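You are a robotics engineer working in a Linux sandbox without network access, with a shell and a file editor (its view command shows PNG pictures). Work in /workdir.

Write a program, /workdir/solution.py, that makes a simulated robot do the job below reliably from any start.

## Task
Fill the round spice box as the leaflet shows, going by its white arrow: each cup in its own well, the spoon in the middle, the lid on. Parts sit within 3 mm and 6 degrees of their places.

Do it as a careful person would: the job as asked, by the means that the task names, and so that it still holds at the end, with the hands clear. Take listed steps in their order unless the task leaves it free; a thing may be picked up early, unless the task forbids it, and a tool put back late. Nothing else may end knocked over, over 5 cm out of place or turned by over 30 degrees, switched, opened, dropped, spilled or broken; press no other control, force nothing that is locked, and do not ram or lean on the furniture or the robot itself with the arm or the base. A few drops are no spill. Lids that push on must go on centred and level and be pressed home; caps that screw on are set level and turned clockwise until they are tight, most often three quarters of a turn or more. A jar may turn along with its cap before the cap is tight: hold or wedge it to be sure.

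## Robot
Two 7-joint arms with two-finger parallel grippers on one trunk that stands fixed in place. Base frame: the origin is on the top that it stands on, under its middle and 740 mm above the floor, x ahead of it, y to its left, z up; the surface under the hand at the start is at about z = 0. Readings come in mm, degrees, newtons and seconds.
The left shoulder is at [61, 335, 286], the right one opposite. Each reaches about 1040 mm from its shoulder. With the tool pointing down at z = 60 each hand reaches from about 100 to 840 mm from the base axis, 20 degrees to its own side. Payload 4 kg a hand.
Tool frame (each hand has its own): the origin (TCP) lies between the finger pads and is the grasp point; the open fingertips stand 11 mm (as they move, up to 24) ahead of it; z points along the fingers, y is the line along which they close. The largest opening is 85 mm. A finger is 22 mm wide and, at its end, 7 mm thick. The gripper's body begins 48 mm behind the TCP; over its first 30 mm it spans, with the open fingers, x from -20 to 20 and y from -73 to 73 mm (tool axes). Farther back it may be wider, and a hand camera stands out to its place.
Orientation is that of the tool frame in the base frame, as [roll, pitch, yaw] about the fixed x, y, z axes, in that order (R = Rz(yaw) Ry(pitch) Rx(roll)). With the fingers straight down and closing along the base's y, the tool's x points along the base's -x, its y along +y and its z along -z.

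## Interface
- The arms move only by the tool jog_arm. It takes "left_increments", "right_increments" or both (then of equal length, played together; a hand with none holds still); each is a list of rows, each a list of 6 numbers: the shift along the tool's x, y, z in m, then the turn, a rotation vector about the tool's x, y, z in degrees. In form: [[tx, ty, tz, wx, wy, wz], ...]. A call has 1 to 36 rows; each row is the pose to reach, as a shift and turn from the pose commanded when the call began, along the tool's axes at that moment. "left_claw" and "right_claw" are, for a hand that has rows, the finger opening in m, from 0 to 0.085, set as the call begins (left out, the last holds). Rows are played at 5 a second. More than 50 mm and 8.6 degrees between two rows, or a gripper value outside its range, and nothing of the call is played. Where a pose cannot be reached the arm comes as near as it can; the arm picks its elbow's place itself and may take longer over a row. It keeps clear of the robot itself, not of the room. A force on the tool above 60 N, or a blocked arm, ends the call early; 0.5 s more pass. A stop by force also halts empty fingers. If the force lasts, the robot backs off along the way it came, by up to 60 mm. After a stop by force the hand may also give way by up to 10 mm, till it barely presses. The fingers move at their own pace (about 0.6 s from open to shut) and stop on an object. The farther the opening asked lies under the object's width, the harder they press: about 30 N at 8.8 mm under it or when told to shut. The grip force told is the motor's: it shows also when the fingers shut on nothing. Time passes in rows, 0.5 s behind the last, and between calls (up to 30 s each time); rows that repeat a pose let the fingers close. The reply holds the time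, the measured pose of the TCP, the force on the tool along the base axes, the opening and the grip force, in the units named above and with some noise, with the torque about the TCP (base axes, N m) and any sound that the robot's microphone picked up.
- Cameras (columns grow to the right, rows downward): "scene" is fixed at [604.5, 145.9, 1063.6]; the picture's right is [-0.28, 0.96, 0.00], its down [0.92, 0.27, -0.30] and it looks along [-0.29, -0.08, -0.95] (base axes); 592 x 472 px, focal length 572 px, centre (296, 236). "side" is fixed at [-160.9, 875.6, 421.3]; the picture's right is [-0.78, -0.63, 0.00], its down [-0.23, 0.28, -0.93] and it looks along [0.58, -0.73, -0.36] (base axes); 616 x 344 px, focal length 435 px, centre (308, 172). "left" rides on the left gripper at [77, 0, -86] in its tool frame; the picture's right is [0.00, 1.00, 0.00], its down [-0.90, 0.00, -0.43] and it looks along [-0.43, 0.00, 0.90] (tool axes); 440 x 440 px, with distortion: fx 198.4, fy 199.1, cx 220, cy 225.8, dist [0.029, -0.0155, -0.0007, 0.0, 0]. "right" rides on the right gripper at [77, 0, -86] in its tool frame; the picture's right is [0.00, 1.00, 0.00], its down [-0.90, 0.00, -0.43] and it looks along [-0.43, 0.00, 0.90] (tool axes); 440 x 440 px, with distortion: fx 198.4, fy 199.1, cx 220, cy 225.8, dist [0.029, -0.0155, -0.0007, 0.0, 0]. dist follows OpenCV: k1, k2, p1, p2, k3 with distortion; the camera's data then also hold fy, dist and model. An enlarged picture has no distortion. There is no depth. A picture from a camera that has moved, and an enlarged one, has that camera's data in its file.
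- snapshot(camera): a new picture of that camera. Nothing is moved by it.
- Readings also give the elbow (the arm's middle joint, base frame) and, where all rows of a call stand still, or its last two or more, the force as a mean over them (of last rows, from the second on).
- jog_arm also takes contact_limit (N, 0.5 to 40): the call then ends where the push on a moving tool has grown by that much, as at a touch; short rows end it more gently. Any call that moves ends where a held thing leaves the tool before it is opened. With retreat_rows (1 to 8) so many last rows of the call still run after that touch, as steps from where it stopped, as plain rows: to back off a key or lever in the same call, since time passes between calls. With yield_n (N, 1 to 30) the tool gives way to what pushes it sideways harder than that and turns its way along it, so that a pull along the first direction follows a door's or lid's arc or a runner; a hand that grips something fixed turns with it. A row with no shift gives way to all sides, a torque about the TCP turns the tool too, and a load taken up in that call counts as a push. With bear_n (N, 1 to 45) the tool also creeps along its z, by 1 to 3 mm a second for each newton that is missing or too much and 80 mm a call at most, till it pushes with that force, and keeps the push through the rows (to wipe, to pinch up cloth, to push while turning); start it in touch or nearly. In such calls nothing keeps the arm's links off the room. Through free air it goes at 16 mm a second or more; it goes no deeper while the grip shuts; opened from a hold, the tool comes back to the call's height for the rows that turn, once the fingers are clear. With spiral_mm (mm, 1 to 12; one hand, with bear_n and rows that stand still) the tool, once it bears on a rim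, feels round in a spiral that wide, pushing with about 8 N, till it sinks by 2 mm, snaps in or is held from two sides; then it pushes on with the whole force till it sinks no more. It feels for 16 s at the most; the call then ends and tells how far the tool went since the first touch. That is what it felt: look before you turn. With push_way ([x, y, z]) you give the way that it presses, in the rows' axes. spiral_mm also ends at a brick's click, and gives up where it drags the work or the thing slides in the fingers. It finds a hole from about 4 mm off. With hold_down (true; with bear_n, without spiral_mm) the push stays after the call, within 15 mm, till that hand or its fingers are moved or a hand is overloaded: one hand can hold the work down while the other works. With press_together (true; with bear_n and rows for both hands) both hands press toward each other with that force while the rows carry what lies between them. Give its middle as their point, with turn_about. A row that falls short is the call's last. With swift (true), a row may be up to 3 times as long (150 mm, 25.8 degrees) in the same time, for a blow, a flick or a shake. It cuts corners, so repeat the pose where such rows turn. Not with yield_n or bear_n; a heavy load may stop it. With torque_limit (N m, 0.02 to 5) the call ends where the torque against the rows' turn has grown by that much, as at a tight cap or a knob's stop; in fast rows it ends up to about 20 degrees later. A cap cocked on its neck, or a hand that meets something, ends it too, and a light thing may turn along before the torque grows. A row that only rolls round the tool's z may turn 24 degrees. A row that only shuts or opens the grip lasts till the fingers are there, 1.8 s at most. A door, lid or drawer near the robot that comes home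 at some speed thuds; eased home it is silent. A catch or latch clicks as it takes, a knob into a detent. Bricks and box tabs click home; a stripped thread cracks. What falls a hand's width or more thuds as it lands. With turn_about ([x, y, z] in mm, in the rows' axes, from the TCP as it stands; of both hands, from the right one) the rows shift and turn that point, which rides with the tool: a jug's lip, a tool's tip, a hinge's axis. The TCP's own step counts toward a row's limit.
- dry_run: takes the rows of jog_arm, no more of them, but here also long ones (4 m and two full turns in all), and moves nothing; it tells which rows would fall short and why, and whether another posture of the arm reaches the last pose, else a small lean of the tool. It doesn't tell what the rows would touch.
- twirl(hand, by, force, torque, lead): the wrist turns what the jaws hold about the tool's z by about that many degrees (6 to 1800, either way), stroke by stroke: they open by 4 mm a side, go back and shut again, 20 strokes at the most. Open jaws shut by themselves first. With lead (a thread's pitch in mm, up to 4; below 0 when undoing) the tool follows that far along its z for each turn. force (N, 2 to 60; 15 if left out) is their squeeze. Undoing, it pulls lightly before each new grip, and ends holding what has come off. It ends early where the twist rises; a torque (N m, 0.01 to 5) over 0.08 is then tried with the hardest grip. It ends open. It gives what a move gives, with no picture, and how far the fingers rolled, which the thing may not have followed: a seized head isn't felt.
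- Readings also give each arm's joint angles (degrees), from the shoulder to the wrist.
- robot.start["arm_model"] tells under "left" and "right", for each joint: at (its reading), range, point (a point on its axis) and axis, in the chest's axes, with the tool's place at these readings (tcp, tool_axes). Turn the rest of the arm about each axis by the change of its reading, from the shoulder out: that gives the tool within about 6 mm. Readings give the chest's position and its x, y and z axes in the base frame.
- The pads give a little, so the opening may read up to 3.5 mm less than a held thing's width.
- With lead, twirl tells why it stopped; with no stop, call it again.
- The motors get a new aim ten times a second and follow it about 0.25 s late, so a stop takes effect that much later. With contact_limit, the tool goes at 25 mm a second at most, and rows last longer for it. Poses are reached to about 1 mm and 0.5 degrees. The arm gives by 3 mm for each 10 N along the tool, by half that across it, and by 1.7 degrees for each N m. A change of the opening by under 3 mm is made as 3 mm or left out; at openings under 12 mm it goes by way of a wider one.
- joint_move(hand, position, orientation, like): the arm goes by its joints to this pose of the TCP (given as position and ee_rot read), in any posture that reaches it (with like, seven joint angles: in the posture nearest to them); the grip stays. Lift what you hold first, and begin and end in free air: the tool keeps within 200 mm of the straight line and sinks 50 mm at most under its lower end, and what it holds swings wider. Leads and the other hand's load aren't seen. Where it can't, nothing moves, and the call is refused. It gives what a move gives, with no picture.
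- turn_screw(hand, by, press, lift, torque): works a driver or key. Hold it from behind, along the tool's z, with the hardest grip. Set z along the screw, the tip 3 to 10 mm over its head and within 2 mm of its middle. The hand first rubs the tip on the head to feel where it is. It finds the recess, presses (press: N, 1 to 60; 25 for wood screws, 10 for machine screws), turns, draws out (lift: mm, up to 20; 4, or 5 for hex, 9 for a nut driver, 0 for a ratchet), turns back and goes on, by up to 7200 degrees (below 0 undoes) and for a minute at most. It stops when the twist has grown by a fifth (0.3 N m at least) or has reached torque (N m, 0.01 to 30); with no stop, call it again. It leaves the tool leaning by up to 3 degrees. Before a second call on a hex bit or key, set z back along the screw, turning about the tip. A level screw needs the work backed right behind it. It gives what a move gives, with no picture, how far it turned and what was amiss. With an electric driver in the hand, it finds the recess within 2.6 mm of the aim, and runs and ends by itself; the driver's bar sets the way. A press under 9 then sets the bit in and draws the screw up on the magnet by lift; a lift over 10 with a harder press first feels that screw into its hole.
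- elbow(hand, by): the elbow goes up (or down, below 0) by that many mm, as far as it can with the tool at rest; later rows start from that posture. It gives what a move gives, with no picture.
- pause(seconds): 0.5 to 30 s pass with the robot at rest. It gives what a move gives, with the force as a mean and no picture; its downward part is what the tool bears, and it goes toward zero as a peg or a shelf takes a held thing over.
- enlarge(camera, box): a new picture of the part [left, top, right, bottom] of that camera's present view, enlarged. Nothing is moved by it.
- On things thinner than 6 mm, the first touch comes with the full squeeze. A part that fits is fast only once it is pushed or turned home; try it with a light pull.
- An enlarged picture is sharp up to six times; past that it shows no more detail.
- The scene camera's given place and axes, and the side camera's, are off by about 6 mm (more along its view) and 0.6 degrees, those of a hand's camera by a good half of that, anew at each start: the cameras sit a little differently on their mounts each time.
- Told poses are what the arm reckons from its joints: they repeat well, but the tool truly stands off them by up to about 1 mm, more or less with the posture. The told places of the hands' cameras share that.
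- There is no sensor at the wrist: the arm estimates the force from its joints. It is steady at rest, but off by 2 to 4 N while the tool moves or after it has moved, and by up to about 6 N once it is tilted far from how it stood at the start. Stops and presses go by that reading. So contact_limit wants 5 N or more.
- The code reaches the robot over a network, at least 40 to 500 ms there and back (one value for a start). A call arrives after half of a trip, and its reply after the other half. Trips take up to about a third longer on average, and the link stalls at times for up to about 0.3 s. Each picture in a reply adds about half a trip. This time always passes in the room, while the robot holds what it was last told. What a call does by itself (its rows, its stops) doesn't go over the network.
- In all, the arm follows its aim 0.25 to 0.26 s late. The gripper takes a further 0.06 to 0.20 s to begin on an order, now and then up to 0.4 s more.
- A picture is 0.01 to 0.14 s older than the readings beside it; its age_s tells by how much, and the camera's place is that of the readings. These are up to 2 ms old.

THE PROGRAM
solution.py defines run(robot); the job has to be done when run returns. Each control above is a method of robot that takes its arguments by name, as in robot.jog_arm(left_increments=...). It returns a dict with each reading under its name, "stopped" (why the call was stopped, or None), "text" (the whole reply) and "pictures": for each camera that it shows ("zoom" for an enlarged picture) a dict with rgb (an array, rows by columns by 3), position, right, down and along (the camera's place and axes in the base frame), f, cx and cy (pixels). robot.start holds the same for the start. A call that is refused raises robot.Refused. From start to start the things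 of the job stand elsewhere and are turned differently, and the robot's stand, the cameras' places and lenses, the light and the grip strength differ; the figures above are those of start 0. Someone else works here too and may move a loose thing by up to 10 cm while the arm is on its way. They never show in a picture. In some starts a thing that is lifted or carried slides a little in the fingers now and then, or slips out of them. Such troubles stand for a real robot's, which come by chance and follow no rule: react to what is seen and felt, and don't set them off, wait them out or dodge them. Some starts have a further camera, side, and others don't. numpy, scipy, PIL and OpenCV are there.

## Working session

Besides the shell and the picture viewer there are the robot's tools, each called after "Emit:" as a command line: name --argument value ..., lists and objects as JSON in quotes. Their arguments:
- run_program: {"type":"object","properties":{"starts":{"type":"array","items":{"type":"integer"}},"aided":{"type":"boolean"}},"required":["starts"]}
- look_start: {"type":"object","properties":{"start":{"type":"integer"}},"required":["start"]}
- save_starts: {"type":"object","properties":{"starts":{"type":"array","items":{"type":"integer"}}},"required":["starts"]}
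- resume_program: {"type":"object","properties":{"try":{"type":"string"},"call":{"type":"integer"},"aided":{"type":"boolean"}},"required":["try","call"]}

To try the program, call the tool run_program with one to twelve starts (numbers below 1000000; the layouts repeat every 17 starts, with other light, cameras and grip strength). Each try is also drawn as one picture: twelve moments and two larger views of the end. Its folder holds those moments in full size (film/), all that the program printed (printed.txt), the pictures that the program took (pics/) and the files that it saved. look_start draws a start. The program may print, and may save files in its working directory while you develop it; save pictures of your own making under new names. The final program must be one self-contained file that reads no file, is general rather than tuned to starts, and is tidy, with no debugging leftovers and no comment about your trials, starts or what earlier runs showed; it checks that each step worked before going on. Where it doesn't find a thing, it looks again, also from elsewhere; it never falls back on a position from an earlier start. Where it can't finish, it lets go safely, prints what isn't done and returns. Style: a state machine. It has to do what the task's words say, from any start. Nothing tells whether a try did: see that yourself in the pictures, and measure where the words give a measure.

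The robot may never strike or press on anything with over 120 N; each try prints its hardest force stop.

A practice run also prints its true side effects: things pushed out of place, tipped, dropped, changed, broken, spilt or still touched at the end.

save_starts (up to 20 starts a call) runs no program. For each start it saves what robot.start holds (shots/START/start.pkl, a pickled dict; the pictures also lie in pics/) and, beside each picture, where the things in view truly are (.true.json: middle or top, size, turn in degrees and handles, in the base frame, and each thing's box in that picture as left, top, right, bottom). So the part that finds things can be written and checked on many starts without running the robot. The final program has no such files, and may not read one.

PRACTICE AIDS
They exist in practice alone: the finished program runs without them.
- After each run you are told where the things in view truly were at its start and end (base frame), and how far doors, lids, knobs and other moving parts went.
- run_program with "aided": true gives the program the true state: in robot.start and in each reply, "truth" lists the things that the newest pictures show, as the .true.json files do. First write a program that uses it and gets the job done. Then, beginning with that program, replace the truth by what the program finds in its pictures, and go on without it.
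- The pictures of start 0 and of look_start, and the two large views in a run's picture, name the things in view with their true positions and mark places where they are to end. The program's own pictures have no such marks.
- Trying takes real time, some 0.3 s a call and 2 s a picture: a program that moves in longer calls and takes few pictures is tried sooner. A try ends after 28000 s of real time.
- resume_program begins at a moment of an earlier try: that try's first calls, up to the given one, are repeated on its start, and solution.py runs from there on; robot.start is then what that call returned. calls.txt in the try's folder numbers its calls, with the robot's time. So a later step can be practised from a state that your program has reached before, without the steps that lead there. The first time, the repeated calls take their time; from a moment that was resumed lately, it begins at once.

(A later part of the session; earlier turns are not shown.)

```bash
cd /workdir; cat src/24_find.py src/40_hand.py
```

```text
# ---------------------------------------------------------------- finding things by colour

CELL, LIKELY = 2.5, 0.4
WORK_AREA = np.array([(-300.0, -800.0), (850.0, 800.0)])


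def tones_of(colours):
    red, green, blue = np.moveaxis(np.log(colours + 6), -1, 0)
    return np.stack([(red + green + blue) / 3, red - green, (red + green) / 2 - blue], -1)


def likeness(tones, tone, spread=(0.35, 0.15, 0.2)):
    return np.exp(-0.5 * (((tones - np.float32(tone)) / np.float32(spread)) ** 2).sum(-1))


def table_like(tones):
    return (tones[..., 1] < 0.05) & (np.abs(tones[..., 2] - 0.05) < 0.2) & (tones[..., 0] > -0.8)


class Survey(View):
    """A wide view, with its tones taken against the table and with what stands in front of the table blanked out."""

    def __init__(self, picture, mount, blocking, bodies):
        super().__init__(picture, mount, blocking)
        self.open = np.ones(self.image.shape[:2], np.float32)
        for balls in bodies:
            self.blank(balls)
        self.tones = tones_of(self.image)
        spots = self.grid(0.0, 12.0)[0].reshape(-1, 3)
        tones = self.colours(spots[self.sees(spots)], self.tones)
        tones = tones[(tones[:, 0] > 4.1) & (np.abs(tones[:, 2]) < 0.3)]
        self.useful = len(tones) > 50
        if self.useful:
            self.table_tone = np.median(tones[tones[:, 1] < np.quantile(tones[:, 1], 0.08) + 0.05], 0)
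            self.tones -= self.table_tone

    def blank(self, balls):
        """Blanks out the convex hull of some balls."""
        depth = (balls[:, :3] - self.position) @ self.axes[:, 2]
        balls = balls[depth > balls[:, 3] + 4]
        if len(balls):
            rims = balls[:, None, :3] + balls[:, None, 3:] * circle(1, 12)[0] @ self.axes.T
            pixels = np.clip(self.project(rims.reshape(-1, 3)), -9000, 9000).astype(np.int32)
            cv2.fillConvexPoly(self.open, cv2.convexHull(pixels), 0.0)

    def clear(self, points):
        return self.shows(points) & (self.colours(points, self.open) > 0.5)

    def sees(self, points):
        """Which points are seen from far enough above."""
        toward = self.position - points
        return self.clear(points) & (toward[..., 2] > 0.38 * length(toward))

    def covers(self, feet):
        """Which of these places are seen well enough for a cup to be found there."""
        tops = at_height(feet, CUP_HEIGHT)
        return self.sees(tops[..., None, :] + circle(CUP_RADIUS, 4)[0]).all(-1) & (self.grain(tops) < 2.4)

    def grid(self, z, cell=CELL):
        """Points over the part of the work area in view, at one height."""
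        border = self.on_level(self.size * np.array([(u, v) for u in (0, 0.5, 1) for v in (0, 0.5, 1)]), z)[:, :2]
        near = np.clip(border, self.position[:2] - 2.4 * self.position[2], self.position[:2] + 2.4 * self.position[2])
        low, high = np.clip([near.min(0), near.max(0)], *WORK_AREA)
        x, y = np.meshgrid(np.arange(low[0], high[0] + 2 * cell, cell), np.arange(low[1], high[1] + 2 * cell, cell), indexing="ij")
        points = np.stack([x, y, np.full_like(x, z)], -1)
        return points, self.sees(points)

    def from_above(self, z):
        """Points of a level grid, the tones that are seen there, and which of them are in view."""
        points, seen = self.grid(z)
        return points, self.colours(points, self.tones), seen


def disc_mean(values, radius, inner=0.0):
    steps = np.arange(-int(radius / CELL), int(radius / CELL) + 1) * CELL
    distance = np.hypot(*np.meshgrid(steps, steps))
    kernel = np.float32((distance <= radius) & (distance >= inner))
    return cv2.filter2D(np.float32(values), -1, kernel / kernel.sum(), borderType=cv2.BORDER_CONSTANT)


def all_round(values, radius, count=12):
    """The values found at this distance from each cell, for each of several directions."""
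    shifts = circle(radius / CELL, count)[0]
    return np.array([cv2.warpAffine(values, np.float32([[1, 0, y], [0, 1, x]]), values.shape[1::-1]) for x, y, _ in shifts])


def peaks(score, points, count, least):
    """The highest local maxima as (score, point)."""
    score = np.float32(score)
    found = np.argwhere((score == cv2.dilate(score, np.ones((13, 13), np.uint8))) & (score > least))
    return sorted(((float(score[i, j]), points[i, j]) for i, j in found), key=lambda peak: -peak[0])[:count]


def table_points(view):
    """Points of the table top, well inside its edges, as far as this view shows it."""
    points, tones, seen = view.from_above(0.0)
    solid = disc_mean(table_like(cv2.blur(tones, (3, 3))) & seen, 25) > 0.98
    labels = ndimage.label(solid)[0]
    large = np.flatnonzero(np.bincount(labels.ravel())[1:] * CELL ** 2 > 80 ** 2) + 1
    return points[np.isin(labels, large)][:, :2]


def find_box(view, filled, obstacles):
    """The pose of the box and the share of its outline that was found, or None."""
    points, tones, seen = view.from_above(BOX_TOP - 4)
    wood = likeness(tones, WOOD, (0.6, 0.2, 0.25)) * seen
    score = (disc_mean(wood, 105) / np.maximum(disc_mean(seen, 105), 0.45)
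             - 2 * disc_mean(wood, 132, 120) / np.maximum(disc_mean(seen, 132, 120), 0.3))
    results = []
    for _, centre in peaks(score, points, 2, 0.2):
        yaws = np.arange(0.0, 360.0, 4.0)
        arrow = np.array([(26, -6, 0), (26, 6, 0), (31, 0, 0), (38, 0, 0)]) @ transposed(turn_z(yaws))
        shifts = np.array([(x, y, 0) for x in (-5, 0, 5) for y in (-5, 0, 5)])
        white = likeness(view.colours(at_height(centre, BOX_TOP) + shifts[:, None, None] + arrow, view.tones),
                         (0.55, 0.17, 0.1), (0.45, 0.12, 0.15)).mean(-1).max(0)
        if white.max() > 0.3:
            yaw = yaws[ndimage.gaussian_filter1d(white, 2, mode="wrap").argmax()]
            results.append(fit_body([view], box_shape(filled), at_height(centre, 0), turn_z(yaw),
                                    np.array([15, 15, 8, 0, 0, 8]), (12, 8, 6, 4, 3), obstacles))
    return max(results, key=lambda result: result[2], default=None)


def white_discs(tones):
    """How much each cell looks like the middle of an even, pale disc that darkens toward its rim all round."""
    light = np.ascontiguousarray(tones[..., 0])
    smooth = cv2.blur(light, (3, 3))
    inside = disc_mean(smooth, 13)
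    rim = np.min([all_round(light, radius, 16) for radius in (20, 21.5, 23, 24.5)], 0)
    drop = np.sort(np.minimum(all_round(smooth, 14, 16), inside) - rim, 0)[:8]
    even = np.exp(-0.5 * (disc_mean(smooth ** 2, 13) - inside ** 2) / 0.06 ** 2)
    return np.clip(drop / 0.1, 0, 1).mean(0) * even * disc_mean(likeness(tones, SPICES[WHITE], (0.5, 0.1, 0.14)), 15)


def find_cups(view, spices, z):
    """Likely cups of these spices, standing at about this height, as (score, part)."""
    points, tones, seen = view.from_above(z + CUP_HEIGHT - 1)
    inside = disc_mean(tones, 15)
    contrast = np.max([np.abs(all_round(tones, radius) - inside) @ np.float32([1, 2, 2]) for radius in (22, 24.5, 27)], 0)
    bounded = np.clip(np.sort(contrast, 0)[1] / 0.25, 0, 1)
    found = []
    for spice in spices:
        if spice == WHITE:
            score = np.maximum(white_discs(tones), 0) ** 1.5
        else:
            like = likeness(tones, SPICES[spice])
            filled = np.sort(all_round(like, 16.5), 0)[2]
            spilling = np.sort(all_round(like * likeness(tones, inside, (0.12, 0.08, 0.1)), 25.5), 0)[6:].mean(0)
            score = np.sqrt(np.maximum(disc_mean(like, 15) * filled, 0)) * bounded * (1 - spilling)
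        score *= disc_mean(seen, 22) > 0.7
        found += [(value, Part(spice, CUP, at_height(point, z))) for value, point in peaks(score, points, 4, LIKELY)]
    return found


def find_spoons(view, z):
    """Likely spoons, lying at about this height, as (score, part)."""
    points, tones, seen = view.from_above(z + BOWL[2])
    gold = likeness(tones, GOLD, (0.6, 0.15, 0.3)) * seen
    yaws = np.arange(0.0, 360.0, 5.0)
    results = []
    for value, bowl in peaks(disc_mean(gold, 10) - 2 * disc_mean(gold, 21, 15), points, 5, 0.15):
        lanes = np.array([[(-x, y, 3) for x in np.linspace(25, 62, 8)] for y in (0, -12, 12)])
        tan = likeness(view.colours(bowl + lanes @ transposed(turn_z(yaws))[:, None], view.tones), HANDLE, (0.45, 0.12, 0.15)).mean(-1)
        handle = ndimage.gaussian_filter1d(tan[:, 0] - tan[:, 1:].mean(1), 1, mode="wrap")
        yaw = yaws[handle.argmax()]
        results.append((1.2 * np.sqrt(value * max(handle.max(), 0)), Part("spoon", SPOON, bowl - turn_z(yaw) @ BOWL, yaw)))
    return results


def find_lids(view, z):
    """Likely lids, lying at about this height, as (score, part): a wooden knob with nothing like it nearby."""
    points, tones, seen = view.from_above(z + LID_HEIGHT - 6)
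    knob = likeness(tones, KNOB, (0.5, 0.18, 0.22)) * seen
    score = disc_mean(knob, 11) - 2 * disc_mean(knob, 34, 22)
    return [(value, Part("lid", LID, at_height(point, z))) for value, point in peaks(score, points, 4, LIKELY)]


def find_parts(view, names, z=None):
    """Likely parts of these names as (score, part), at their usual heights or all at the height z."""
    spices = [name for name in names if name in SPICES]
    found = find_cups(view, spices, TRAY_FLOOR / 2 if z is None else z) if spices else []
    found += find_spoons(view, SPOON_REST if z is None else z) if "spoon" in names else []
    found += find_lids(view, z or 0.0) if "lid" in names else []
    fitted = []
    for score, part in found:
        if score > LIKELY:
            foot, axes, share = fit_body([view], shape_of(part), part.foot, turn_z(part.yaw), np.array([6, 6, 2, 0, 0, 6]), (6, 4, 3, 2))
            fitted.append((score * min(1.0, share / 0.25), replace(part, foot=foot, yaw=bearing(axes[:, 0]))))
    return fitted


def spice_of(view, part, table_tone):
    """The spice that a close view shows in a cup."""
    tones = tones_of(view.colours(part.top + circle(10, 12, -2.0)[0] @ part.axes.T)) - table_tone
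    return max(SPICES, key=lambda spice: likeness(np.median(tones, 0), SPICES[spice], (0.7, 0.15, 0.2)))


def measure(views, part, tipped=False):
    """A part as close views show it near where it is thought to be, and the share of its outline that they show.

    With `tipped` it is sought at other tilts and heights too.
    """
    guesses, sigmas = [(part.foot, part.axes)], np.array([5, 5, 6, 2, 2, 5])
    if tipped:
        ray = (views[0].position - part.top) / (views[0].position - part.top)[2]
        tilts = [np.eye(3)] + [turn(heading(yaw), tilt) for tilt in part.kind.tilts for yaw in np.arange(0.0, 360.0, 45.0)]
        guesses = [(part.top + rise * ray - part.kind.height * (tilt @ part.axes)[:, 2], tilt @ part.axes) for tilt in tilts for rise in (-12, 0, 14)]
        sigmas = np.array([10, 10, 12, 12, 12, 12])
    fits = [fit_body(views, shape_of(part), *guess, sigmas, (9, 6, 4, 3, 2)[not tipped:]) for guess in guesses]
    foot, axes, share = fit_body(views, shape_of(part), *max(fits, key=lambda fit: fit[2])[:2], sigmas, (4, 3, 2, 1.5, 1))
    return part.posed(foot, axes), share


def find_clutter(view):
    """Places where something stands that is neither table nor bare metal."""
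    points, tones, seen = view.from_above(CUP_HEIGHT)
    warm = seen & (tones[..., 1] + tones[..., 2] > 0.3)
    uneven = disc_mean(tones[..., 2] ** 2, 15) - disc_mean(tones[..., 2], 15) ** 2 > 0.04 ** 2
    return points[::12, ::12][disc_mean(warm & uneven, 25)[::12, ::12] > 0.6]


def sheet_axes(yaw):
    """The axes of a leaflet that leans back toward this bearing."""
    return turn_z(yaw - 90) @ turn((1, 0, 0), SHEET_SLOPE)


def find_leaflet(view):
    """The pose of the leaflet and how well its print and edges fit, or None."""
    dark = np.concatenate([circle(radius, 7, centre=np.array(centre))[0] for centre, radius in DARK_DISCS])
    paper = np.array([(x, y, 0) for x in (-200, -97, 50, 192) for y in (10, 30, 112)] + [(-200, 150, 0), (-105, 235, 0), (0, 235, 0)])
    front = np.array([(x, -25, 0) for x in np.linspace(-100, 190, 6)])
    paper_like = likeness(view.tones, (0.4, 0.16, 0.06), (0.4, 0.08, 0.12))
    dark_like = likeness(view.tones, (-0.45, 0.38, 0.28), (0.45, 0.25, 0.3)) * (1 - paper_like)
    maps = [cv2.GaussianBlur(np.float32(like), (0, 0), 1.5) for like in (dark_like, paper_like, table_like(view.tones))]

    def scores(feet, yaw):
        spots = [dark @ sheet_axes(yaw).T, paper @ sheet_axes(yaw).T, front @ turn_z(yaw - 90).T]
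        total = 1.0
        for offsets, like in zip(spots, maps):
            points = feet[:, None] + offsets
            seen = view.clear(points)
            total = total * (view.colours(points, like) * seen).sum(1) / np.maximum(seen.sum(1), 0.55 * len(offsets))
        return total * ((view.position - feet) @ sheet_axes(yaw)[:, 2] > 30)

    points, seen = view.grid(0.0, 16.0)
    feet = points.reshape(-1, 3)
    feet = feet[(length(feet) > 200) & (feet[:, 0] > 0) & view.shows(feet, -60)]
    tries = [(feet[np.abs(wrapped(bearing(feet) - yaw)) < 55], yaw) for yaw in np.arange(-90.0, 91.0, 6.0)]
    tries = [(scores(feet, yaw), feet, yaw) for feet, yaw in tries if len(feet)]
    if not tries:
        return None
    score, feet, yaw = max(tries, key=lambda attempt: attempt[0].max())
    origin, axes, share = fit_body([view], sheet_shape, feet[score.argmax()], sheet_axes(yaw),
                                   np.array([20, 20, 5, 0, 0, 5]), (20, 14, 10, 6, 4))
    return origin, axes, share * min(1.0, score.max() / 0.2)


def read_panel(view, origin, axes):
    """From the leaflet's last panel: the spice of each well and the spoon's turn from the arrow, or None."""
    origin, axes, share = fit_body([view], panel_shape, origin, axes, np.array([20, 20, 8, 0, 0, 0]), (20, 12, 8, 5, 3, 2), frame=axes)
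    if share < 0.6 or not view.clear(origin + circle(PANEL_RADIUS - 5, 12, centre=PANEL)[0] @ axes.T).all():
        return None

    def tones_at(distance, angles, radius):
        patch = np.concatenate([circle(radius, 8)[0], circle(radius / 2, 4)[0]])
        spots = PANEL + distance * PANEL_RADIUS / BOX_RADIUS * heading(angles)[:, None] + patch
        return np.median(view.colours(origin + spots @ axes.T, view.tones), 1)

    yaws, sides = np.arange(0.0, 360.0, 45.0), np.array([-90.0, 90.0])
    arrow = yaws[(tones_at(31, yaws, 2) @ (1, -1, -1)).argmax()]
    yellows = tones_at(BOWL[0], arrow + sides, 3)[:, 2]
    dots, spices = ((tones - tones.mean(0)) / tones.std(0)
                    for tones in (tones_at(WELL_RING, arrow + WELL_ANGLES, 5), np.array(list(SPICES.values()))))
    unlikeness = length(dots[:, None] - spices)
    wells, matches = linear_sum_assignment(unlikeness)
    if unlikeness[wells, matches].max() > 0.7 or np.ptp(yellows) < 0.05:
        return None
    return [list(SPICES)[match] for match in matches], sides[yellows.argmax()]


# ---------------------------------------------------------------- the robot

class Setback(Exception):
    """A step did not go as planned."""


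class Rig:
    """The robot with its latest readings."""

    def __init__(self, robot):
        self.robot, self.readings = robot, robot.start
        self.hands = {name: Hand(self, name) for name in HANDS}

    def call(self, control, **arguments):
        try:
            reply = getattr(self.robot, control)(**arguments)
        except self.robot.Refused as refusal:
            raise Setback(f"{control} was refused: {refusal}") from refusal
        if "left_position" in reply:
            self.readings = reply
        return reply

    def other(self, hand):
        return next(other for other in self.hands.values() if other is not hand)

    def nearest(self, points):
        return min(self.hands.values(), key=lambda hand: length(np.array(points) - hand.arm.base).sum())

    def survey(self, hand=None, picture=None):
        """A wide view from a hand's camera, or from the scene camera: a new one unless its picture is given."""
        camera = hand.name if hand else "scene"
        picture = picture or self.call("snapshot", camera=camera)["pictures"][camera]
        bodies = [balls for each in self.hands.values() for balls in each.silhouettes(each is hand)]
        return Survey(picture, hand.camera.mount if hand else np.zeros(6), hand.gripper() if hand else (), bodies + MAST_BALLS)


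class Hand:
    """One arm with its gripper. It keeps track of the commanded pose, from which the rows of a jog count."""

    def __init__(self, rig, name):
        self.rig, self.name = rig, name
        self.arm = Arm(rig.readings["arm_model"][name], rig.readings["chest position"], rig.readings["chest axes"])
        self.aim = self.position, self.axes
        self.camera = View(rig.readings["pictures"][name]).carried(-self.position @ self.axes, self.axes.T)
        self.calibrated = self.parked = False
        self.trouble = self.table_tone = None

    def reading(self, key):
        return np.array(self.rig.readings[f"{self.name}_{key}"], float)

    @property
    def position(self):
        return self.reading("position")

    @property
    def axes(self):
        return Rotation.from_euler("xyz", self.reading("ee_rot"), degrees=True).as_matrix()

    @property
    def joints(self):
        return self.reading("joint angles")

    @property
    def width(self):
        return float(np.clip(self.reading("width"), 0, 85))

    @property
    def pose(self):
        """The commanded pose as (x, y, z, yaw, lean)."""
        position, axes = self.aim
        return np.append(position, [bearing(axes[:, 1]) + 90, np.degrees(np.arctan2(axes[2, 0], -axes[2, 2]))])

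    def arrive(self, position, axes, reply):
        """Notes where a move has ended; True if that is where it should."""
        miss, twist = length(self.position - position), length(self.axes - axes).max()
        self.parked, self.trouble = False, reply["stopped"] or f"the {self.name} arm fell short"
        exact = not reply["stopped"] and miss < 1.8 and twist < 0.015
        self.aim = (position, axes) if exact else (self.position, self.axes)
        return not reply["stopped"] and miss < 8 and twist < 0.06

    def rows(self, poses):
        position, axes = self.aim
        turns = Rotation.from_matrix(axes.T @ pose_axes(poses)).as_rotvec(degrees=True)
        return {f"{self.name}_increments": np.column_stack([(poses[:, :3] - position) @ axes / 1000, turns]).tolist()}

    def jog(self, poses, opening=None, **options):
        if opening is not None:
            options[f"{self.name}_claw"] = opening / 1000
        reply = self.rig.call("jog_arm", **self.rows(poses), **options)
        return self.arrive(poses[-1, :3], pose_axes(poses[-1]), reply)

    def steps(self, corners, stride):
        """Rows from the commanded pose through the corners, easing in and out of each piece."""
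        start, steps = self.pose, []
        corners = np.array(corners, float)
        corners[:, 3] -= 360 * np.round((corners[0, 3] - start[3]) / 360)
        for end in corners:
            count = int(np.ceil(max(length(end[:3] - start[:3]) / stride, length(end[3:] - start[3:]) / 6, 1)))
            shares = np.cumsum([0.5] + [1] * (count - 1) + [0.5]) / count if count > 1 else np.ones(1)
            steps.append(start + shares[:, None] * (end - start))
            start = end
        return np.concatenate(steps + [[start, start]])

    def glide(self, corners, stride=22.0, opening=None):
        """Moves through free air."""
        steps = self.steps(corners, stride)
        for poses in np.array_split(steps, -(-len(steps) // 28)):
            if len(steps) > 14 and "would fall short" in self.rig.call("dry_run", **self.rows(poses))["text"]:
                raise Setback(f"the {self.name} arm cannot follow its path")
            if not self.jog(poses, opening):
                raise Setback(self.trouble)

    def feel(self, pose, stride=4.0, limit=9.0):
        """Moves straight to a pose, or until something is touched; True if nothing was."""
        stride = max(stride, length(pose[:3] - self.pose[:3]) / 30)
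        return self.jog(self.steps([pose], stride), contact_limit=limit)

    def shift(self, vector):
        """Moves a short way without turning, however the tool stands."""
        position, axes = self.aim
        rows = [[*(share * vector @ axes / 1000), 0.0, 0.0, 0.0] for share in (0.1, 0.3, 0.5, 0.7, 0.9, 1, 1, 1)]
        self.arrive(position + vector, axes, self.rig.call("jog_arm", **{f"{self.name}_increments": rows}))

    def spiral(self):
        """Bears down and feels round for the hole."""
        reply = self.rig.call("jog_arm", **self.rows(np.array([self.pose] * 4)), bear_n=9, spiral_mm=4,
                              push_way=(-UP @ self.axes).tolist())
        self.arrive(self.position, self.axes, reply)

    def set_opening(self, opening):
        self.jog(np.array([self.pose] * 4), opening)

    def swing(self, postures):
        """Goes through postures by the joints, in pieces that keep the tool near a straight line."""
        pieces = []
        for start, end in zip([self.joints, *postures], postures):
            for count in range(1, 7):
                stops = spread(start, end, count + 1)
                tcp = self.arm.forward(spread(stops[:-1], stops[1:], 9))[0]
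                chords = spread(tcp[:, 0], tcp[:, -1], 9)
                if length(tcp - chords).max() < 90 and (chords[..., 2].min(1) - tcp[..., 2].min(1)).max() < 20:
                    break
            pieces.extend(stops[1:])
        for joints in pieces:
            position, axes = self.arm.forward(joints)[:2]
            orientation = Rotation.from_matrix(axes).as_euler("xyz", degrees=True)
            reply = self.rig.call("joint_move", hand=self.name, position=position.tolist(),
                                  orientation=orientation.tolist(), like=joints.tolist())
            if not self.arrive(position, axes, reply):
                raise Setback(self.trouble)

    def obstacles(self):
        """This arm, as it stands, as obstacles for the other."""
        tcp, axes, points, _ = self.arm.forward(self.joints)
        shoulder, elbow, wrist = points[[1, 3, 5]]
        return [column(self.arm.base, 75, 360), rod(shoulder, elbow, 75), rod(elbow, wrist, 72),
                rod(wrist, tcp - 110 * axes[:, 2], 100), rod(tcp - 60 * axes[:, 2], tcp - 30 * axes[:, 2], 80)]

    def silhouettes(self, own_camera):
        """This arm as convex sets of balls that may hide the table from a camera."""
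        links = link_balls(self.arm.forward(self.joints)[2])
        hand = [placed(balls, self.position, self.axes) for balls in hand_parts(self.width)[:5 if own_camera else None]]
        return hand + [links[i:i + 2] for i in range(len(links) - 1)] + [np.array([(*self.arm.base[:2], z, 46) for z in (46, 230)])]

    def gripper(self):
        return gripper_blocks(self.position, self.axes, self.width)

    def holds(self, kind):
        return abs(self.width - kind.width) < 4.5 and self.reading("gripper_force") > 4

    def close_up(self, point, radius):
        """An enlarged view of what lies this far round a point."""
        window = self.camera.carried(self.position, self.axes).window(point, radius)
        return View(self.rig.call("enlarge", camera=self.name, box=window)["pictures"]["zoom"], self.camera.mount, self.gripper())
```

```bash
cd /workdir; cat src/50_bench.py; cat dev/trace.py dev/inj_drop.py dev/sh.py dev/sum.py dev/ed.py
```

```text
# ---------------------------------------------------------------- what is known of the table

class Bench:
    """The table and the things on it, as last seen."""

    def __init__(self, rig):
        self.rig = rig
        self.box = self.leaflet = None            # each an origin and axes
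        self.leaflet_seen_closely = False
        self.wells = self.spoon_turn = None       # as read from the leaflet
        self.loose, self.seated = {}, []
        self.last_places, self.mirages, self.clutter = {}, [], np.zeros((0, 3))
        self.table = np.concatenate([circle(210, 12, centre=hand.arm.base)[0][:, :2] for hand in rig.hands.values()])
        x, y = np.meshgrid(*(np.arange(low, high, 30.0) for low, high in WORK_AREA.T))
        self.cells = np.column_stack([x.ravel(), y.ravel(), np.zeros(x.size)])
        self.times_seen, self.bare = np.zeros(len(self.cells)), np.zeros(len(self.cells), bool)

    def left_to_do(self):
        return [name for name in (*(self.wells or SPICES), "spoon", "lid") if name not in self.seated]

    def goal(self, name):
        origin, yaw = self.box[0], bearing(self.box[1][:, 0])
        if name == "lid":
            return Part(name, LID, origin + LEDGE_TOP * UP)
        if name == "spoon":
            return Part(name, SPOON, origin + SLOT_FLOOR * UP, yaw + self.spoon_turn)
        return Part(name, CUP, origin + WELL_RING * heading(yaw + WELL_ANGLES[self.wells.index(name)]) + WELL_FLOOR * UP)

    def filled(self):
        return [self.wells.index(name) for name in self.seated if name in SPICES]

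    def contents(self):
        """The parts in the box, as obstacles."""
        return [obstacle for name in self.seated for obstacle in self.goal(name).obstacles()]

    def edges(self):
        """The table's outline as rows of outward normal and offset. It takes in all that is known to stand on it."""
        feet = [part.foot for part in self.loose.values()] + [pose[0] for pose in (self.box, self.leaflet) if pose]
        points = np.concatenate([self.table] + [circle(150, 8, centre=foot)[0][:, :2] for foot in feet])
        return ConvexHull(points).equations * (1, 1, -1)

    def on_table(self, points, margin=0.0):
        edges = self.edges()
        return (points[..., :2] @ edges[:, :2].T < edges[:, 2] - margin).all(-1)

    def unexplained(self, points):
        """Those of the points that lie on the table and away from the box and the loose parts."""
        keep = self.on_table(points)
        for foot, radius in [(part.foot, 150 if part.kind is LID else 70) for part in self.loose.values()] + ([(self.box[0], 160)] if self.box else []):
            keep &= length((points - foot)[:, :2]) > radius
        return points[keep]

    def obstacles(self, but=None):
        """All that an arm has to keep clear of. Beyond the table's edges, except behind the robot, there may be walls."""
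        found = [TABLE, *MAST, *self.contents()] + [wall((x, y, 0), offset) for x, y, offset in self.edges() if x > -0.5]
        found += [obstacle for name, part in self.loose.items() if name != but for obstacle in part.obstacles()]
        found += [column(point, 18, 60) for point in self.unexplained(self.clutter)]
        if self.box:
            found.append(column(self.box[0], BOX_RADIUS, BOX_TOP - 1))
        if self.leaflet:
            origin, axes = self.leaflet
            return found + [block(origin + SHEET_HEIGHT / 2 * axes[:, 1], axes, (SHEET_WIDTH / 2 + 8, SHEET_HEIGHT / 2 + 5, 12))]
        return found + [block((850, 0, 0), np.eye(3), (500, 1000, 270))]

    def look(self, hand=None, wanted=None, picture=None):
        """Takes in a wide view and gives the names of the parts that it shows."""
        view = self.rig.survey(hand, picture)
        if not view.useful:
            return []
        if hand:
            hand.table_tone = view.table_tone
        self.note_leaflet(view, hand)
        points = np.concatenate([self.table, table_points(view)])
        self.table = cv2.approxPolyDP(cv2.convexHull(np.float32(points)), 6, True)[:, 0]
        self.note_box(view, hand)
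        self.times_seen += view.covers(self.cells)
        around = self.cells[:, None] + np.concatenate([circle(radius, 10)[0] for radius in (20, 45)])
        self.bare |= (view.sees(around) & table_like(view.colours(around, view.tones))).all(1)
        shown = self.note_parts(view, hand, wanted)
        if not hand:
            self.clutter = self.unexplained(find_clutter(view))
        return shown

    def note_leaflet(self, view, hand):
        if not self.wells or (hand and not self.leaflet_seen_closely):
            found = find_leaflet(view)
            if found and found[2] > 0.45:
                if hand or not self.leaflet:
                    self.leaflet, self.leaflet_seen_closely = found[:2], hand is not None
                if not self.wells:
                    self.wells, self.spoon_turn = read_panel(view, *found[:2]) or (None, None)
        if self.leaflet:
            corners = np.array([(x * SHEET_WIDTH / 2, y * SHEET_HEIGHT, 0) for x in np.linspace(-1, 1, 5) for y in (0, 0.5, 1)])
            view.blank(np.column_stack([self.leaflet[0] + corners @ self.leaflet[1].T, np.full(len(corners), 4.0)]))

    def note_box(self, view, hand):
        found = find_box(view, self.filled(), self.contents())
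        if found and found[2] > 0.5:
            if not self.box or length((found[0] - self.box[0])[:2]) > (4 if hand else 45) or length(found[1] - self.box[1]).max() > 0.1:
                self.box = at_height(found[0], 0), found[1]

    def track_box(self, view, obstacles):
        """Measures the box near where it is thought to be; True if it is there."""
        origin, axes, share = fit_body([view], box_shape(self.filled()), *self.box, np.array([6, 6, 0.5, 0, 0, 3]),
                                       (8, 6, 4, 3, 2, 1.5), obstacles + self.contents())
        if share > 0.45:
            self.box = at_height(origin, 0), axes
        return share > 0.45

    def credit(self, part):
        """How far a sighting is to be believed at this place."""
        others = [other.foot for other in self.loose.values() if other.name != part.name and other.kind is CUP]
        if not self.on_table(part.foot) or (part.name == WHITE and any(length(part.foot - foot) < 44 for foot in others)):
            return 0.0
        in_box = self.box and length((part.foot - self.box[0])[:2]) < BOX_RADIUS
        return 0.65 ** (bool(in_box) + sum(name == part.name and length(foot - part.foot) < 25 for name, foot in self.mirages))

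    def note_parts(self, view, hand, wanted):
        names = sorted(self.left_to_do(), key=lambda name: name == WHITE)
        found, shown = find_parts(view, names), []
        if wanted in self.last_places:
            found += [option for z in (2.0, 20.0, 38.0) for option in find_parts(view, [wanted], z)]
        for name in names:
            options = sorted(((score * self.credit(part), part) for score, part in found if part.name == name), key=lambda o: -o[0])
            options, known = [part for score, part in options if score > LIKELY], self.loose.get(name)
            near = [part for part in options if known and length((part.foot - known.foot)[:2]) < 45]
            if near or (options and (not known or view.covers(known.foot))):
                shown.append(name)
                if not near or (hand and not known.pitch):
                    self.loose[name] = (near or options)[0]
        return shown

    def resting_places(self, part):
        """Free places on the bare table, near a part, where it could be set down."""
        cells = self.cells[self.bare]
        room = np.min([distance_to(obstacle, cells + 10 * UP) for obstacle in self.obstacles(part.name)[1:]], 0)
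        for hand in self.rig.hands.values():
            room = np.minimum(room, length(cells - hand.arm.base) - 130)
        cells = cells[room > length(part.kind.balls[:, :2]).max() + 55]
        return [Part(part.name, part.kind, cell, part.yaw) for cell in cells[np.argsort(length(cells - part.foot))[:16:5]]]

    def lose(self, name, place):
        """Forgets where a part is; it was last near this place."""
        self.loose.pop(name, None)
        self.last_places[name] = at_height(place, 0)
        self.times_seen[:] = 0

    def likely_places(self, name, random):
        """Points to look at for a thing, drawn by how likely it is to be there and how seldom they were seen."""
        if name == "leaflet" and self.leaflet:
            return self.leaflet[0] + circle(PANEL_RADIUS + 20, 12, 20.0, PANEL)[0] @ self.leaflet[1].T
        tops, usable = at_height(self.cells, CUP_HEIGHT + 8), self.on_table(self.cells, 30)
        solid = MAST + [column(hand.arm.base, 60, 230) for hand in self.rig.hands.values()]
        if self.leaflet:
            yaw = bearing(self.leaflet[1][:, 1])
            solid.append(block(self.leaflet[0] + 280 * heading(yaw), turn_z(yaw), (300, SHEET_WIDTH / 2 + 60, 300)))
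        for obstacle in solid:
            usable &= distance_to(obstacle, tops) > 15
        known = np.array([part.foot for part in self.loose.values()] or [self.cells[usable].mean(0)])
        weights = 0.02 * np.exp(-length(self.cells[:, None] - known).min(1) / 100)
        if name in self.last_places:
            weights += np.exp(-length(self.cells - self.last_places[name]) / 50)
        weights *= usable * 0.05 ** np.minimum(self.times_seen, 4)
        return tops[random.choice(len(tops), 100, p=weights / weights.sum())]


# ---- development wrapper
import pickle, sys, time, traceback
np.set_printoptions(precision=1, suppress=True, linewidth=200)
LOG = []
OUT = open('out.txt', 'w')
_print = print
def dbg(*a): _print(*a, file=OUT, flush=True)
def print(*a): dbg('!!', *a); _print(*a)
class Recorder:
    def __init__(self, robot):
        self._r = robot; self.start = robot.start; self.Refused = robot.Refused
        LOG.append(('start', {}, robot.start))
    def __getattr__(self, name):
        def f(**k):
            r = getattr(self._r, name)(**k)
            LOG.append((name, k, r))
            if name in ('jog_arm', 'joint_move') and r['stopped'] and 'as much as was asked' not in r['stopped']: dbg('   #', len(LOG)-1, name, 'stopped:', r['stopped'])
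            return r
        return f
def traced(state):
    f = getattr(Job, state.value, None)
    if f is None: return
    def g(self):
        t = time.process_time(); n = len(LOG)
        LOG.append(('note', (state.value, self.wanted, self.hand and self.hand.name, dict(readings=self.rig.readings, box=self.bench.box,
                    loose={k: (p.foot, p.yaw) for k, p in self.bench.loose.items()}, mounts={k: h.camera.mount for k, h in self.rig.hands.items()}, table=self.bench.table)), {}))
        try: return f(self)
        finally:
            x = ''
            if state is State.APPROACH and self.pick: x = f'{self.pick.grasp} lean {self.pick.lean} cost {self.pick.cost:.0f}'
            if state is State.INSPECT and self.wanted in self.bench.loose: p = self.bench.loose[self.wanted]; x = f'{p.foot} yaw {p.yaw:.0f} pitch {p.pitch:.0f}'
            if state is State.SEAT: x = f'{self.hand.position - self.seat_pose[:3]} w {self.hand.width}'
            if state is State.SURVEY: x = f'wells {self.bench.wells} missing {[n for n in self.bench.left_to_do() if n not in self.bench.loose]}'
            if state is State.CALIBRATE: x = f'{np.round(self.hand.camera.mount, 2).tolist()} {self.bench.box[0]}'
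            if state is not State.CHOOSE: dbg(f'{n} t={self.rig.readings["clock"]:.0f} cpu={time.process_time()-t:.1f} {self.wanted} {state.value} {x}')
    setattr(Job, state.value, g)
for s in State: traced(s)
_fit = fit_body
def fit_body(view, shape, origin, axes, *a, **k):
    o, ax, q = _fit(view, shape, origin, axes, *a, **k)
    who = sys._getframe(1).f_code.co_name
    if who in ('measure', 'align', 'track_box') and not (who == 'measure' and a[1][0] != 4):
        dbg(f'      {who} at {o} d={o-origin} rot={Rotation.from_matrix(ax @ axes.T).as_rotvec(degrees=True)} share={q:.2f}')
    return o, ax, q
def run(robot):
    try:
        if 'inject' in globals(): inject()
        Job(Recorder(robot)).run()
    except Exception:
        print(traceback.format_exc()[-900:])
    finally: pickle.dump(LOG, open('log.pkl', 'wb'))

def inject():
    """Drops every part once, at a random place on its way."""
    rng = np.random.default_rng(); done = set(); bring = Job.bring
    def dropping(self, goals):
        if self.wanted in done: return bring(self, goals)
        done.add(self.wanted)
        _, corners, cost = self.planner().carry(self.hand.joints[None], self.hand.pose[None], np.zeros(1), self.in_hand(), goals[0])
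        if cost >= BLOCKED: return False
        path = through(corners, 40); k = rng.integers(5, len(path))
        self.hand.glide([path[k]]); self.hand.set_opening(self.held.kind.release)
        r = self.rig.call('snapshot', camera='scene'); r2 = self.rig.call('snapshot', camera=self.hand.name)
        key = {'spoon': 'spice spoon', 'lid': 'clear lid'}.get(self.wanted, self.wanted + ' cup')
        t = [t for t in r.get('truth', []) + r2.get('truth', []) if t['name'] == key][-1:]
        raise Setback(f'DROP {k/len(path):.1f} ' + ' '.join(f"{t['centre']} tilt {t.get('tilt')}" for t in t))
    Job.bring = dropping
exec(open('/workdir/dev/lib.py').read())
def load(run): return pickle.load(open(glob.glob(f'/workdir/runs/{run}/log.pkl')[0],'rb'))
def pics(log,a=0,b=None):
    st=None
    for i,(k,ar,r) in enumerate(log):
        if k=='note': st=ar
        elif r.get('pictures') and k!='start' and i>=a and (b is None or i<=b): yield i,st,list(r['pictures'].values())[0],r.get('truth')
if __name__=='__main__':
    log=load(sys.argv[1]); P=list(pics(log,int(sys.argv[2]),int(sys.argv[3])))[:int(sys.argv[4]) if len(sys.argv)>4 else 8]
    mont([cv2.resize(bgr(p[2]['rgb']),(340,340),interpolation=cv2.INTER_AREA) for p in P],4,'pics/m.png',labels=[f'{p[0]} {p[1][0]} {p[1][1]}' for p in P])
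import sys,glob,re
for d in sorted(glob.glob(f'/workdir/runs/{sys.argv[1]}_*'),key=lambda d:int(d.split('start')[1])):
    L=open(d+'/out.txt').read().splitlines(); ev=[]
    from collections import Counter
    c=Counter(); last=''
    for l in L:
        m=re.match(r'(\d+) t=(\d+) cpu=([\d.]+) (.*?) (survey|search|calibrate|approach|inspect|grasp|carry|align|seat|release|verify|set_down|recover|give_up|finish)',l)
        if m:
            c[m[4],m[5]]+=1; last=m[1]
            if float(m[3])>14: ev.append(f'slow {m[4]} {m[5]} {m[3]}')
        if l.startswith('!!') and 'is filled' not in l: ev.append(f'[{last}]'+re.sub(r'stopped in row \d+ \(\w+ hand\): |; the commanded.*','',l[3:])[:110])
    rep=[f'{a} {b}x{n}' for (a,b),n in c.items() if (n>1 and b in('approach','align','calibrate')) or b=='search']
    print(d.split('/')[-1],'OK' if L and 'is filled' in L[-1] else 'FAIL','|',', '.join(rep),'|',' ; '.join(ev))
def sub(p,a,b):
    import glob
    p=glob.glob(f'/workdir/src/{p}*')[0] if p[0].isdigit() else p
    s=open(p).read(); assert s.count(a)==1,(p,a,s.count(a)); open(p,'w').write(s.replace(a,b))
```

```bash
cd /workdir; cat src/60_job.py
```

```text
# ---------------------------------------------------------------- the job

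class State(Enum):
    """Each state is carried out by the method of Job that has its name, which gives the next one."""
    SURVEY = "survey"
    CHOOSE = "choose"
    SEARCH = "search"
    CALIBRATE = "calibrate"
    APPROACH = "approach"
    INSPECT = "inspect"
    GRASP = "grasp"
    CARRY = "carry"
    ALIGN = "align"
    SEAT = "seat"
    RELEASE = "release"
    VERIFY = "verify"
    SET_DOWN = "set_down"
    RECOVER = "recover"
    GIVE_UP = "give_up"
    FINISH = "finish"
    DONE = "done"


class Job:
    MOST_VISITS = 12  # to one state, for one thing

    def __init__(self, robot):
        self.rig = Rig(robot)
        self.bench = Bench(self.rig)
        self.random = np.random.default_rng()
        self.visits = Counter()
        self.wanted = "leaflet"   # the thing that is being dealt with
        self.hand = None
        self.pick = None          # the planned grasp
        self.shunned = []         # yaws of grasps that failed on this part
        self.held = None          # the part in the fingers, at the place where it was taken
        self.grip = None          # its foot and axes in the tool frame
        self.seat_pose = None

    def run(self):
        state = State.SURVEY
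        while state is not State.DONE:
            self.visits[self.wanted, state] += 1
            if self.visits[self.wanted, state] > self.MOST_VISITS and state is not State.CHOOSE:
                state = State.GIVE_UP
            try:
                state = getattr(self, state.value)()
            except Setback as setback:
                print(f"{self.wanted}: {setback}")
                state = {State.GIVE_UP: State.FINISH, State.FINISH: State.DONE}.get(state, State.RECOVER)
        left = self.bench.left_to_do()
        print("Not done: " + ", ".join(left) if left else "The box is filled and its lid is on.")

    # Moves that several states share.

    def planner(self, but=None):
        return Planner(self.hand.arm, self.bench.obstacles(but) + self.rig.other(self.hand).obstacles())

    def use(self, hand):
        """Goes on with this hand, once the other is out of its way."""
        if not self.rig.other(hand).parked:
            self.park(self.rig.other(hand))
        self.hand = hand

    def travel(self, postures):
        """Takes the empty hand to the first of these postures that it has a clear way to."""
        for joints in postures[:4]:
            path = self.planner().joint_path(self.hand.joints, joints, self.hand.width)
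            if path is not None:
                return self.hand.swing(path)
        raise Setback(f"the {self.hand.name} arm has no clear way")

    def travel_to(self, poses, costs=0.0):
        """Takes the empty hand to whichever of these poses suits best."""
        index, joints, crowded = self.planner().postures(poses, 85)
        costs = (costs + np.zeros(len(poses)))[index] + crowded + 0.1 * np.abs(joints - self.hand.joints).sum(-1) + 0.2 * np.abs(joints[:, 2])
        self.travel(joints[np.argsort(costs)])

    def park(self, hand):
        self.hand, side = hand, np.sign(hand.arm.base[1])
        poses = np.array([(*(hand.arm.base + reach * heading(side * out) + 330 * UP), side * out + yaw, 0)
                          for yaw in (90, -90, 180) for out in (0, 20, 40, 60, 80) for reach in (200, 260)])
        self.travel_to(poses, 500 * ~self.bench.on_table(poses, 120) - 0.5 * side * poses[:, 1])
        hand.parked = True

    def retreat(self, distance):
        """Draws the hand back, upward or along the tool, whichever is freer."""
        pose, planner = self.hand.pose, self.planner(self.wanted)
        ways = np.array([share * distance * way for share in (1, 0.5) for way in (UP, -pose_axes(pose)[:, 2])])
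        ends = shifted(pose, ways)
        taken, costs = planner.track(np.array([self.hand.joints] * len(ways)), spread(pose + 0 * ends, ends, 5)[:, 1:])
        self.hand.shift(ways[np.argmin(costs + planner.arm_cost(taken[:, 2:], self.hand.width) - 2 * length(ways))])

    def close_up(self, part):
        return self.hand.close_up(part.top, 130 if part.kind is LID else 55)

    def examine(self, part):
        """The part as the hand's camera measures it, from a second side too unless it stands as thought; None if it is not there."""
        views = [self.close_up(part)]
        found, share = measure(views, part)
        if share < part.kind.sure_share or abs(found.pitch - part.pitch) > 3:
            pose = self.hand.pose
            sides = shifted(pose, np.outer((35, -35), pose_axes(pose)[:, 1]))
            self.hand.glide([sides[self.planner().hand_cost(sides[:, None], self.hand.width).argmin()]])
            views.append(self.close_up(part))
            self.hand.glide([pose])
            found, share = measure(views, part, tipped=True)
        if share > part.kind.least_share and (part.kind is not CUP or spice_of(views[0], found, self.hand.table_tone) == part.name):
            return found
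        return None

    def in_hand(self):
        """The held part where it is now, as far as that is known."""
        foot, axes = self.grip
        return self.held.posed(self.hand.position + self.hand.axes @ foot, self.hand.axes @ axes)

    def note_grip(self, foot, axes):
        self.grip = (foot - self.hand.position) @ self.hand.axes, self.hand.axes.T @ axes

    def bring(self, goals):
        """Carries the held part over the first of these places that it has a clear way to; False if there is none."""
        for goal in goals:
            _, corners, cost = self.planner().carry(self.hand.joints[None], self.hand.pose[None], np.zeros(1), self.in_hand(), goal)
            if cost < BLOCKED:
                self.hand.glide(corners[1:])
                return True
        return False

    def check_grip(self):
        if not self.hand.holds(self.held.kind):
            raise Setback("it is no longer in the fingers")

    # The states.

    def survey(self):
        """Takes in the first pictures, moves both arms out of the scene camera's way and looks again."""
        if self.hand is None:
            for hand in (None, *self.rig.hands.values()):
                self.bench.look(hand, picture=self.rig.robot.start["pictures"][hand.name if hand else "scene"])
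        for name in reversed(HANDS):
            self.park(self.rig.hands[name])
        self.bench.look()
        return State.CHOOSE

    def choose(self):
        """Picks the next thing to deal with, and the hand for it."""
        bench = self.bench
        if not bench.left_to_do():
            return State.FINISH
        wanted = "leaflet" if not bench.wells else "box" if not bench.box else bench.left_to_do()[0]
        if wanted != self.wanted:
            self.wanted, self.shunned = wanted, []
        if wanted not in bench.loose:
            return State.SEARCH
        self.use(self.rig.nearest([bench.loose[wanted].foot, bench.box[0]]))
        return State.APPROACH if self.hand.calibrated else State.CALIBRATE

    def search(self):
        """Looks for a missing thing, from the place where a hand's camera sees most of its likely places."""
        if self.visits[self.wanted, State.SEARCH] % 4 == 2:
            self.park(self.hand)
            self.bench.look(wanted=self.wanted)
            return State.CHOOSE
        places = self.bench.likely_places(self.wanted, self.random)
        self.use(self.rig.nearest(places[:3]))
        hand, blocking = self.hand, self.planner().obstacles + [column(self.hand.arm.base, 54, 230)]
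        places = places[np.argsort(length(places - hand.arm.base))[:3 * len(places) // 4 + 4]]
        spots = self.random.choice(places, 100)[:, :2] + self.random.normal(0, 120, (100, 2))
        poses = np.column_stack([spots, self.random.uniform((160, 0, 0), (330, 360, 15), (100, 3))])
        poses = poses[self.bench.on_table(poses, 20)]
        poses = poses[np.unique(self.planner().postures(poses, 85)[0])]
        seen = []
        for pose in poses:
            view = hand.camera.carried(pose[:3], pose_axes(pose))
            toward = view.position - places
            worth = view.shows(places, 30) * (toward[:, 2] > 0.45 * length(toward)) * np.minimum(1, 1.5 / np.abs(view.grain(places))) ** 2
            seen.append(np.mean(worth * ~hidden(view, places, blocking + gripper_blocks(pose[:3], pose_axes(pose), hand.width))))
        self.travel_to(poses, -1000 * np.array(seen))
        hand.set_opening(85)
        self.bench.look(hand, self.wanted)
        return State.CHOOSE

    def calibrate(self):
        """Views the box from three sides, to learn both its exact place and how the hand's camera sits."""
        hand, bench, views = self.hand, self.bench, []
        for side in (100, 180, 260):
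            yaw = bearing(bench.box[0] - hand.arm.base) + side
            self.travel_to(np.array([(*(bench.box[0] + z * UP), yaw + off, 0) for z in (150, 180) for off in (0, -15, 15, -30, 30)]))
            hand.set_opening(85)
            bench.look(hand)
            views.append(hand.close_up(bench.box[0] + BOX_TOP * UP, 135))
        mount, origin, axes, share = calibrate(views, box_shape(bench.filled()), *bench.box, bench.contents())
        if share < 0.4:
            raise Setback("the views of the box disagree")
        hand.camera.remount(mount)
        hand.calibrated, bench.box = True, (origin, axes)
        return State.CHOOSE

    def approach(self):
        """Plans a grasp from which the part can be put in its place, or else set down for a new grasp, and goes there."""
        part, picks = self.bench.loose[self.wanted], []
        for goal in [self.bench.goal(part.name)] + self.bench.resting_places(part):
            for lean in part.kind.leans:
                picks += filter(None, [self.planner(part.name).pick(part, goal, lean, self.hand.joints, self.shunned)])
                if picks and min(pick.cost for pick in picks) < 110 + 3 * lean:
                    break
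            if picks:
                self.pick = min(picks, key=lambda pick: pick.cost + pick.lean)
                self.travel([self.pick.joints])
                self.hand.glide([self.pick.hover], opening=part.kind.opening)
                return State.INSPECT
        self.bench.lose(part.name, part.foot)
        self.shunned = []
        raise Setback("no way to grasp it was found")

    def inspect(self):
        """Looks whether the part and its neighbours are where the plan has them, and measures the part."""
        bench, name, pick = self.bench, self.wanted, self.pick
        expected = bench.loose[name]
        bench.look(self.hand, name)
        if length((bench.loose[name].top - expected.top)[:2]) > 25:
            return State.CHOOSE
        part = self.examine(bench.loose[name])
        if not part:
            bench.mirages.append((name, expected.foot))
            bench.lose(name, expected.foot)
            raise Setback("it is not where it was seen")
        bench.loose[name], yaws = part, part.grasp_yaws()
        turn_needed = wrapped(yaws - pick.grasp[3])[np.abs(wrapped(yaws - pick.grasp[3])).argmin()]
        grasp = part.grasps(pick.grasp[3:4] + turn_needed * (not part.kind.round or abs(turn_needed) > 5), pick.lean)[0]
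        way = spread(shifted(grasp, -part.kind.hover * pose_axes(grasp)[:, 2]), grasp, 4)
        if length(grasp - pick.grasp) > 10 or self.planner(name).hand_cost(way, part.kind.opening) > pick.crowding + 25:
            return State.APPROACH
        pick.grasp = grasp
        return State.GRASP

    def grasp(self):
        """Goes down to the part, shuts the fingers on it and lifts it."""
        hand, part, grasp = self.hand, self.bench.loose[self.wanted], self.pick.grasp
        hand.glide([shifted(grasp, -30 * pose_axes(grasp)[:, 2])])
        hand.feel(grasp)
        if length(hand.position - grasp[:3]) > 4:
            self.shunned.append(grasp[3])
            raise Setback("the fingers met something on their way down")
        hand.set_opening(part.kind.width - 10)
        if not hand.holds(part.kind):
            hand.set_opening(part.kind.opening)
            raise Setback("the fingers did not get hold of it")
        self.held = self.bench.loose.pop(part.name)
        self.note_grip(part.foot, part.axes)
        hand.glide(part.lifts(grasp[3:4], self.pick.lean, self.pick.backward)[0, 1:], stride=12)
        return State.CARRY

    def carry(self):
        """Brings the part over its place."""
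        self.check_grip()
        return State.ALIGN if self.bring([self.bench.goal(self.wanted)]) else State.SET_DOWN

    def align(self):
        """Measures the box and the held part with the same camera, and works out the tool's pose for seating it."""
        self.check_grip()
        hand, bench, part = self.hand, self.bench, self.in_hand()
        pose, shadow = hand.pose, [] if part.kind is LID else [rod(part.foot + 8 * UP, part.foot + 24 * UP, 33)]
        view = hand.close_up(hand.position, 400)
        if not bench.track_box(view, shadow):
            bench.look(hand)
            if not bench.track_box(view, shadow):
                bench.look()
                return State.CARRY
        goal = bench.goal(part.name)
        if length((goal.foot - part.foot)[:2]) > 15 or (not part.kind.round and abs(wrapped(goal.yaw - part.yaw)) > 8):
            return State.CARRY
        views, frame = [view if part.kind is LID else self.close_up(part)], turn_z(pose[3])
        foot, axes = part.foot, part.axes
        for _ in range(2):
            foot, axes, share = fit_body(views, shape_of(part, True), foot, axes, np.array([4, 0.7, 4, 1, 6, 1]), (6, 4, 3, 2, 1.5, 1), frame=frame)
        if share < part.kind.least_share:
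            foot, axes = part.foot, part.axes
        self.note_grip(foot, axes)
        pitch = np.degrees(np.arctan2(frame[:, 0] @ axes[:, 2], axes[2, 2]))
        yaw = pose[3] + (0 if part.kind.round else wrapped(goal.yaw - bearing(axes[:, 0])))
        lean = pose[4] + pitch * (abs(pitch) > 2)
        self.seat_pose = np.append(goal.foot - tool_axes(yaw, lean) @ self.grip[0], [yaw, lean])
        return State.SEAT

    def seat(self):
        """Lowers the part till it rests, and makes sure that it has gone all the way down."""
        hand, pose, kind = self.hand, self.seat_pose, self.held.kind
        hand.glide([shifted(pose, (hand.pose[2] - pose[2]) * UP), shifted(pose, kind.entry * UP)], stride=12)
        for attempt in range(2):
            hand.feel(shifted(pose, -4 * UP), stride=2, limit=kind.press)
            self.check_grip()
            if hand.position[2] < pose[2] + 2.5:
                return State.RELEASE
            if not attempt:
                hand.spiral()
        raise Setback("it did not go all the way down")

    def release(self):
        self.hand.set_opening(self.held.kind.release)
        self.bench.loose[self.wanted], self.held = self.bench.goal(self.wanted), None
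        self.retreat(60)
        return State.VERIFY

    def verify(self):
        """Measures the part in its place, against the box as the same camera sees it."""
        bench, name = self.bench, self.wanted
        bench.track_box(self.hand.close_up(self.hand.position, 400), [] if name == "lid" else bench.loose[name].obstacles())
        goal = bench.goal(name)
        part = self.examine(goal)
        if not part:
            bench.lose(name, goal.foot)
            raise Setback("it is not in its place")
        if length(part.foot - goal.foot) > 3 or part.pitch or (not part.kind.round and abs(wrapped(part.yaw - goal.yaw)) > 5):
            bench.loose[name] = part
            raise Setback("it does not sit well in its place")
        del bench.loose[name]
        bench.seated.append(name)
        return State.CHOOSE

    def set_down(self):
        """Sets the held part down on a free place or, with no way to one, on what lies under it."""
        self.bring(self.bench.resting_places(self.in_hand()))
        self.hand.feel(shifted(self.hand.pose, -(self.in_hand().foot[2] + 5) * UP))
        part, self.held = self.in_hand(), None
        self.bench.loose[part.name] = part
        self.hand.set_opening(part.kind.release)
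        self.retreat(60)
        return State.CHOOSE

    def recover(self):
        """After a setback: goes on with what is still held, or draws back and looks what has become of it."""
        if self.held and self.hand.holds(self.held.kind):
            self.retreat(max(self.held.kind.carry_height - self.in_hand().foot[2], 2.0))
            return State.CARRY
        if self.held:
            self.bench.lose(self.held.name, self.hand.position)
            self.held = None
        if self.hand.position[2] < 160:
            self.retreat(70)
        self.bench.look(self.hand, self.wanted)
        return State.CHOOSE

    def give_up(self):
        if self.held and self.hand.holds(self.held.kind):
            self.set_down()
        elif self.hand.position[2] < 160:
            self.retreat(70)
        return State.FINISH

    def finish(self):
        self.park(self.hand)
        return State.DONE


def run(robot):
    Job(robot).run()
```

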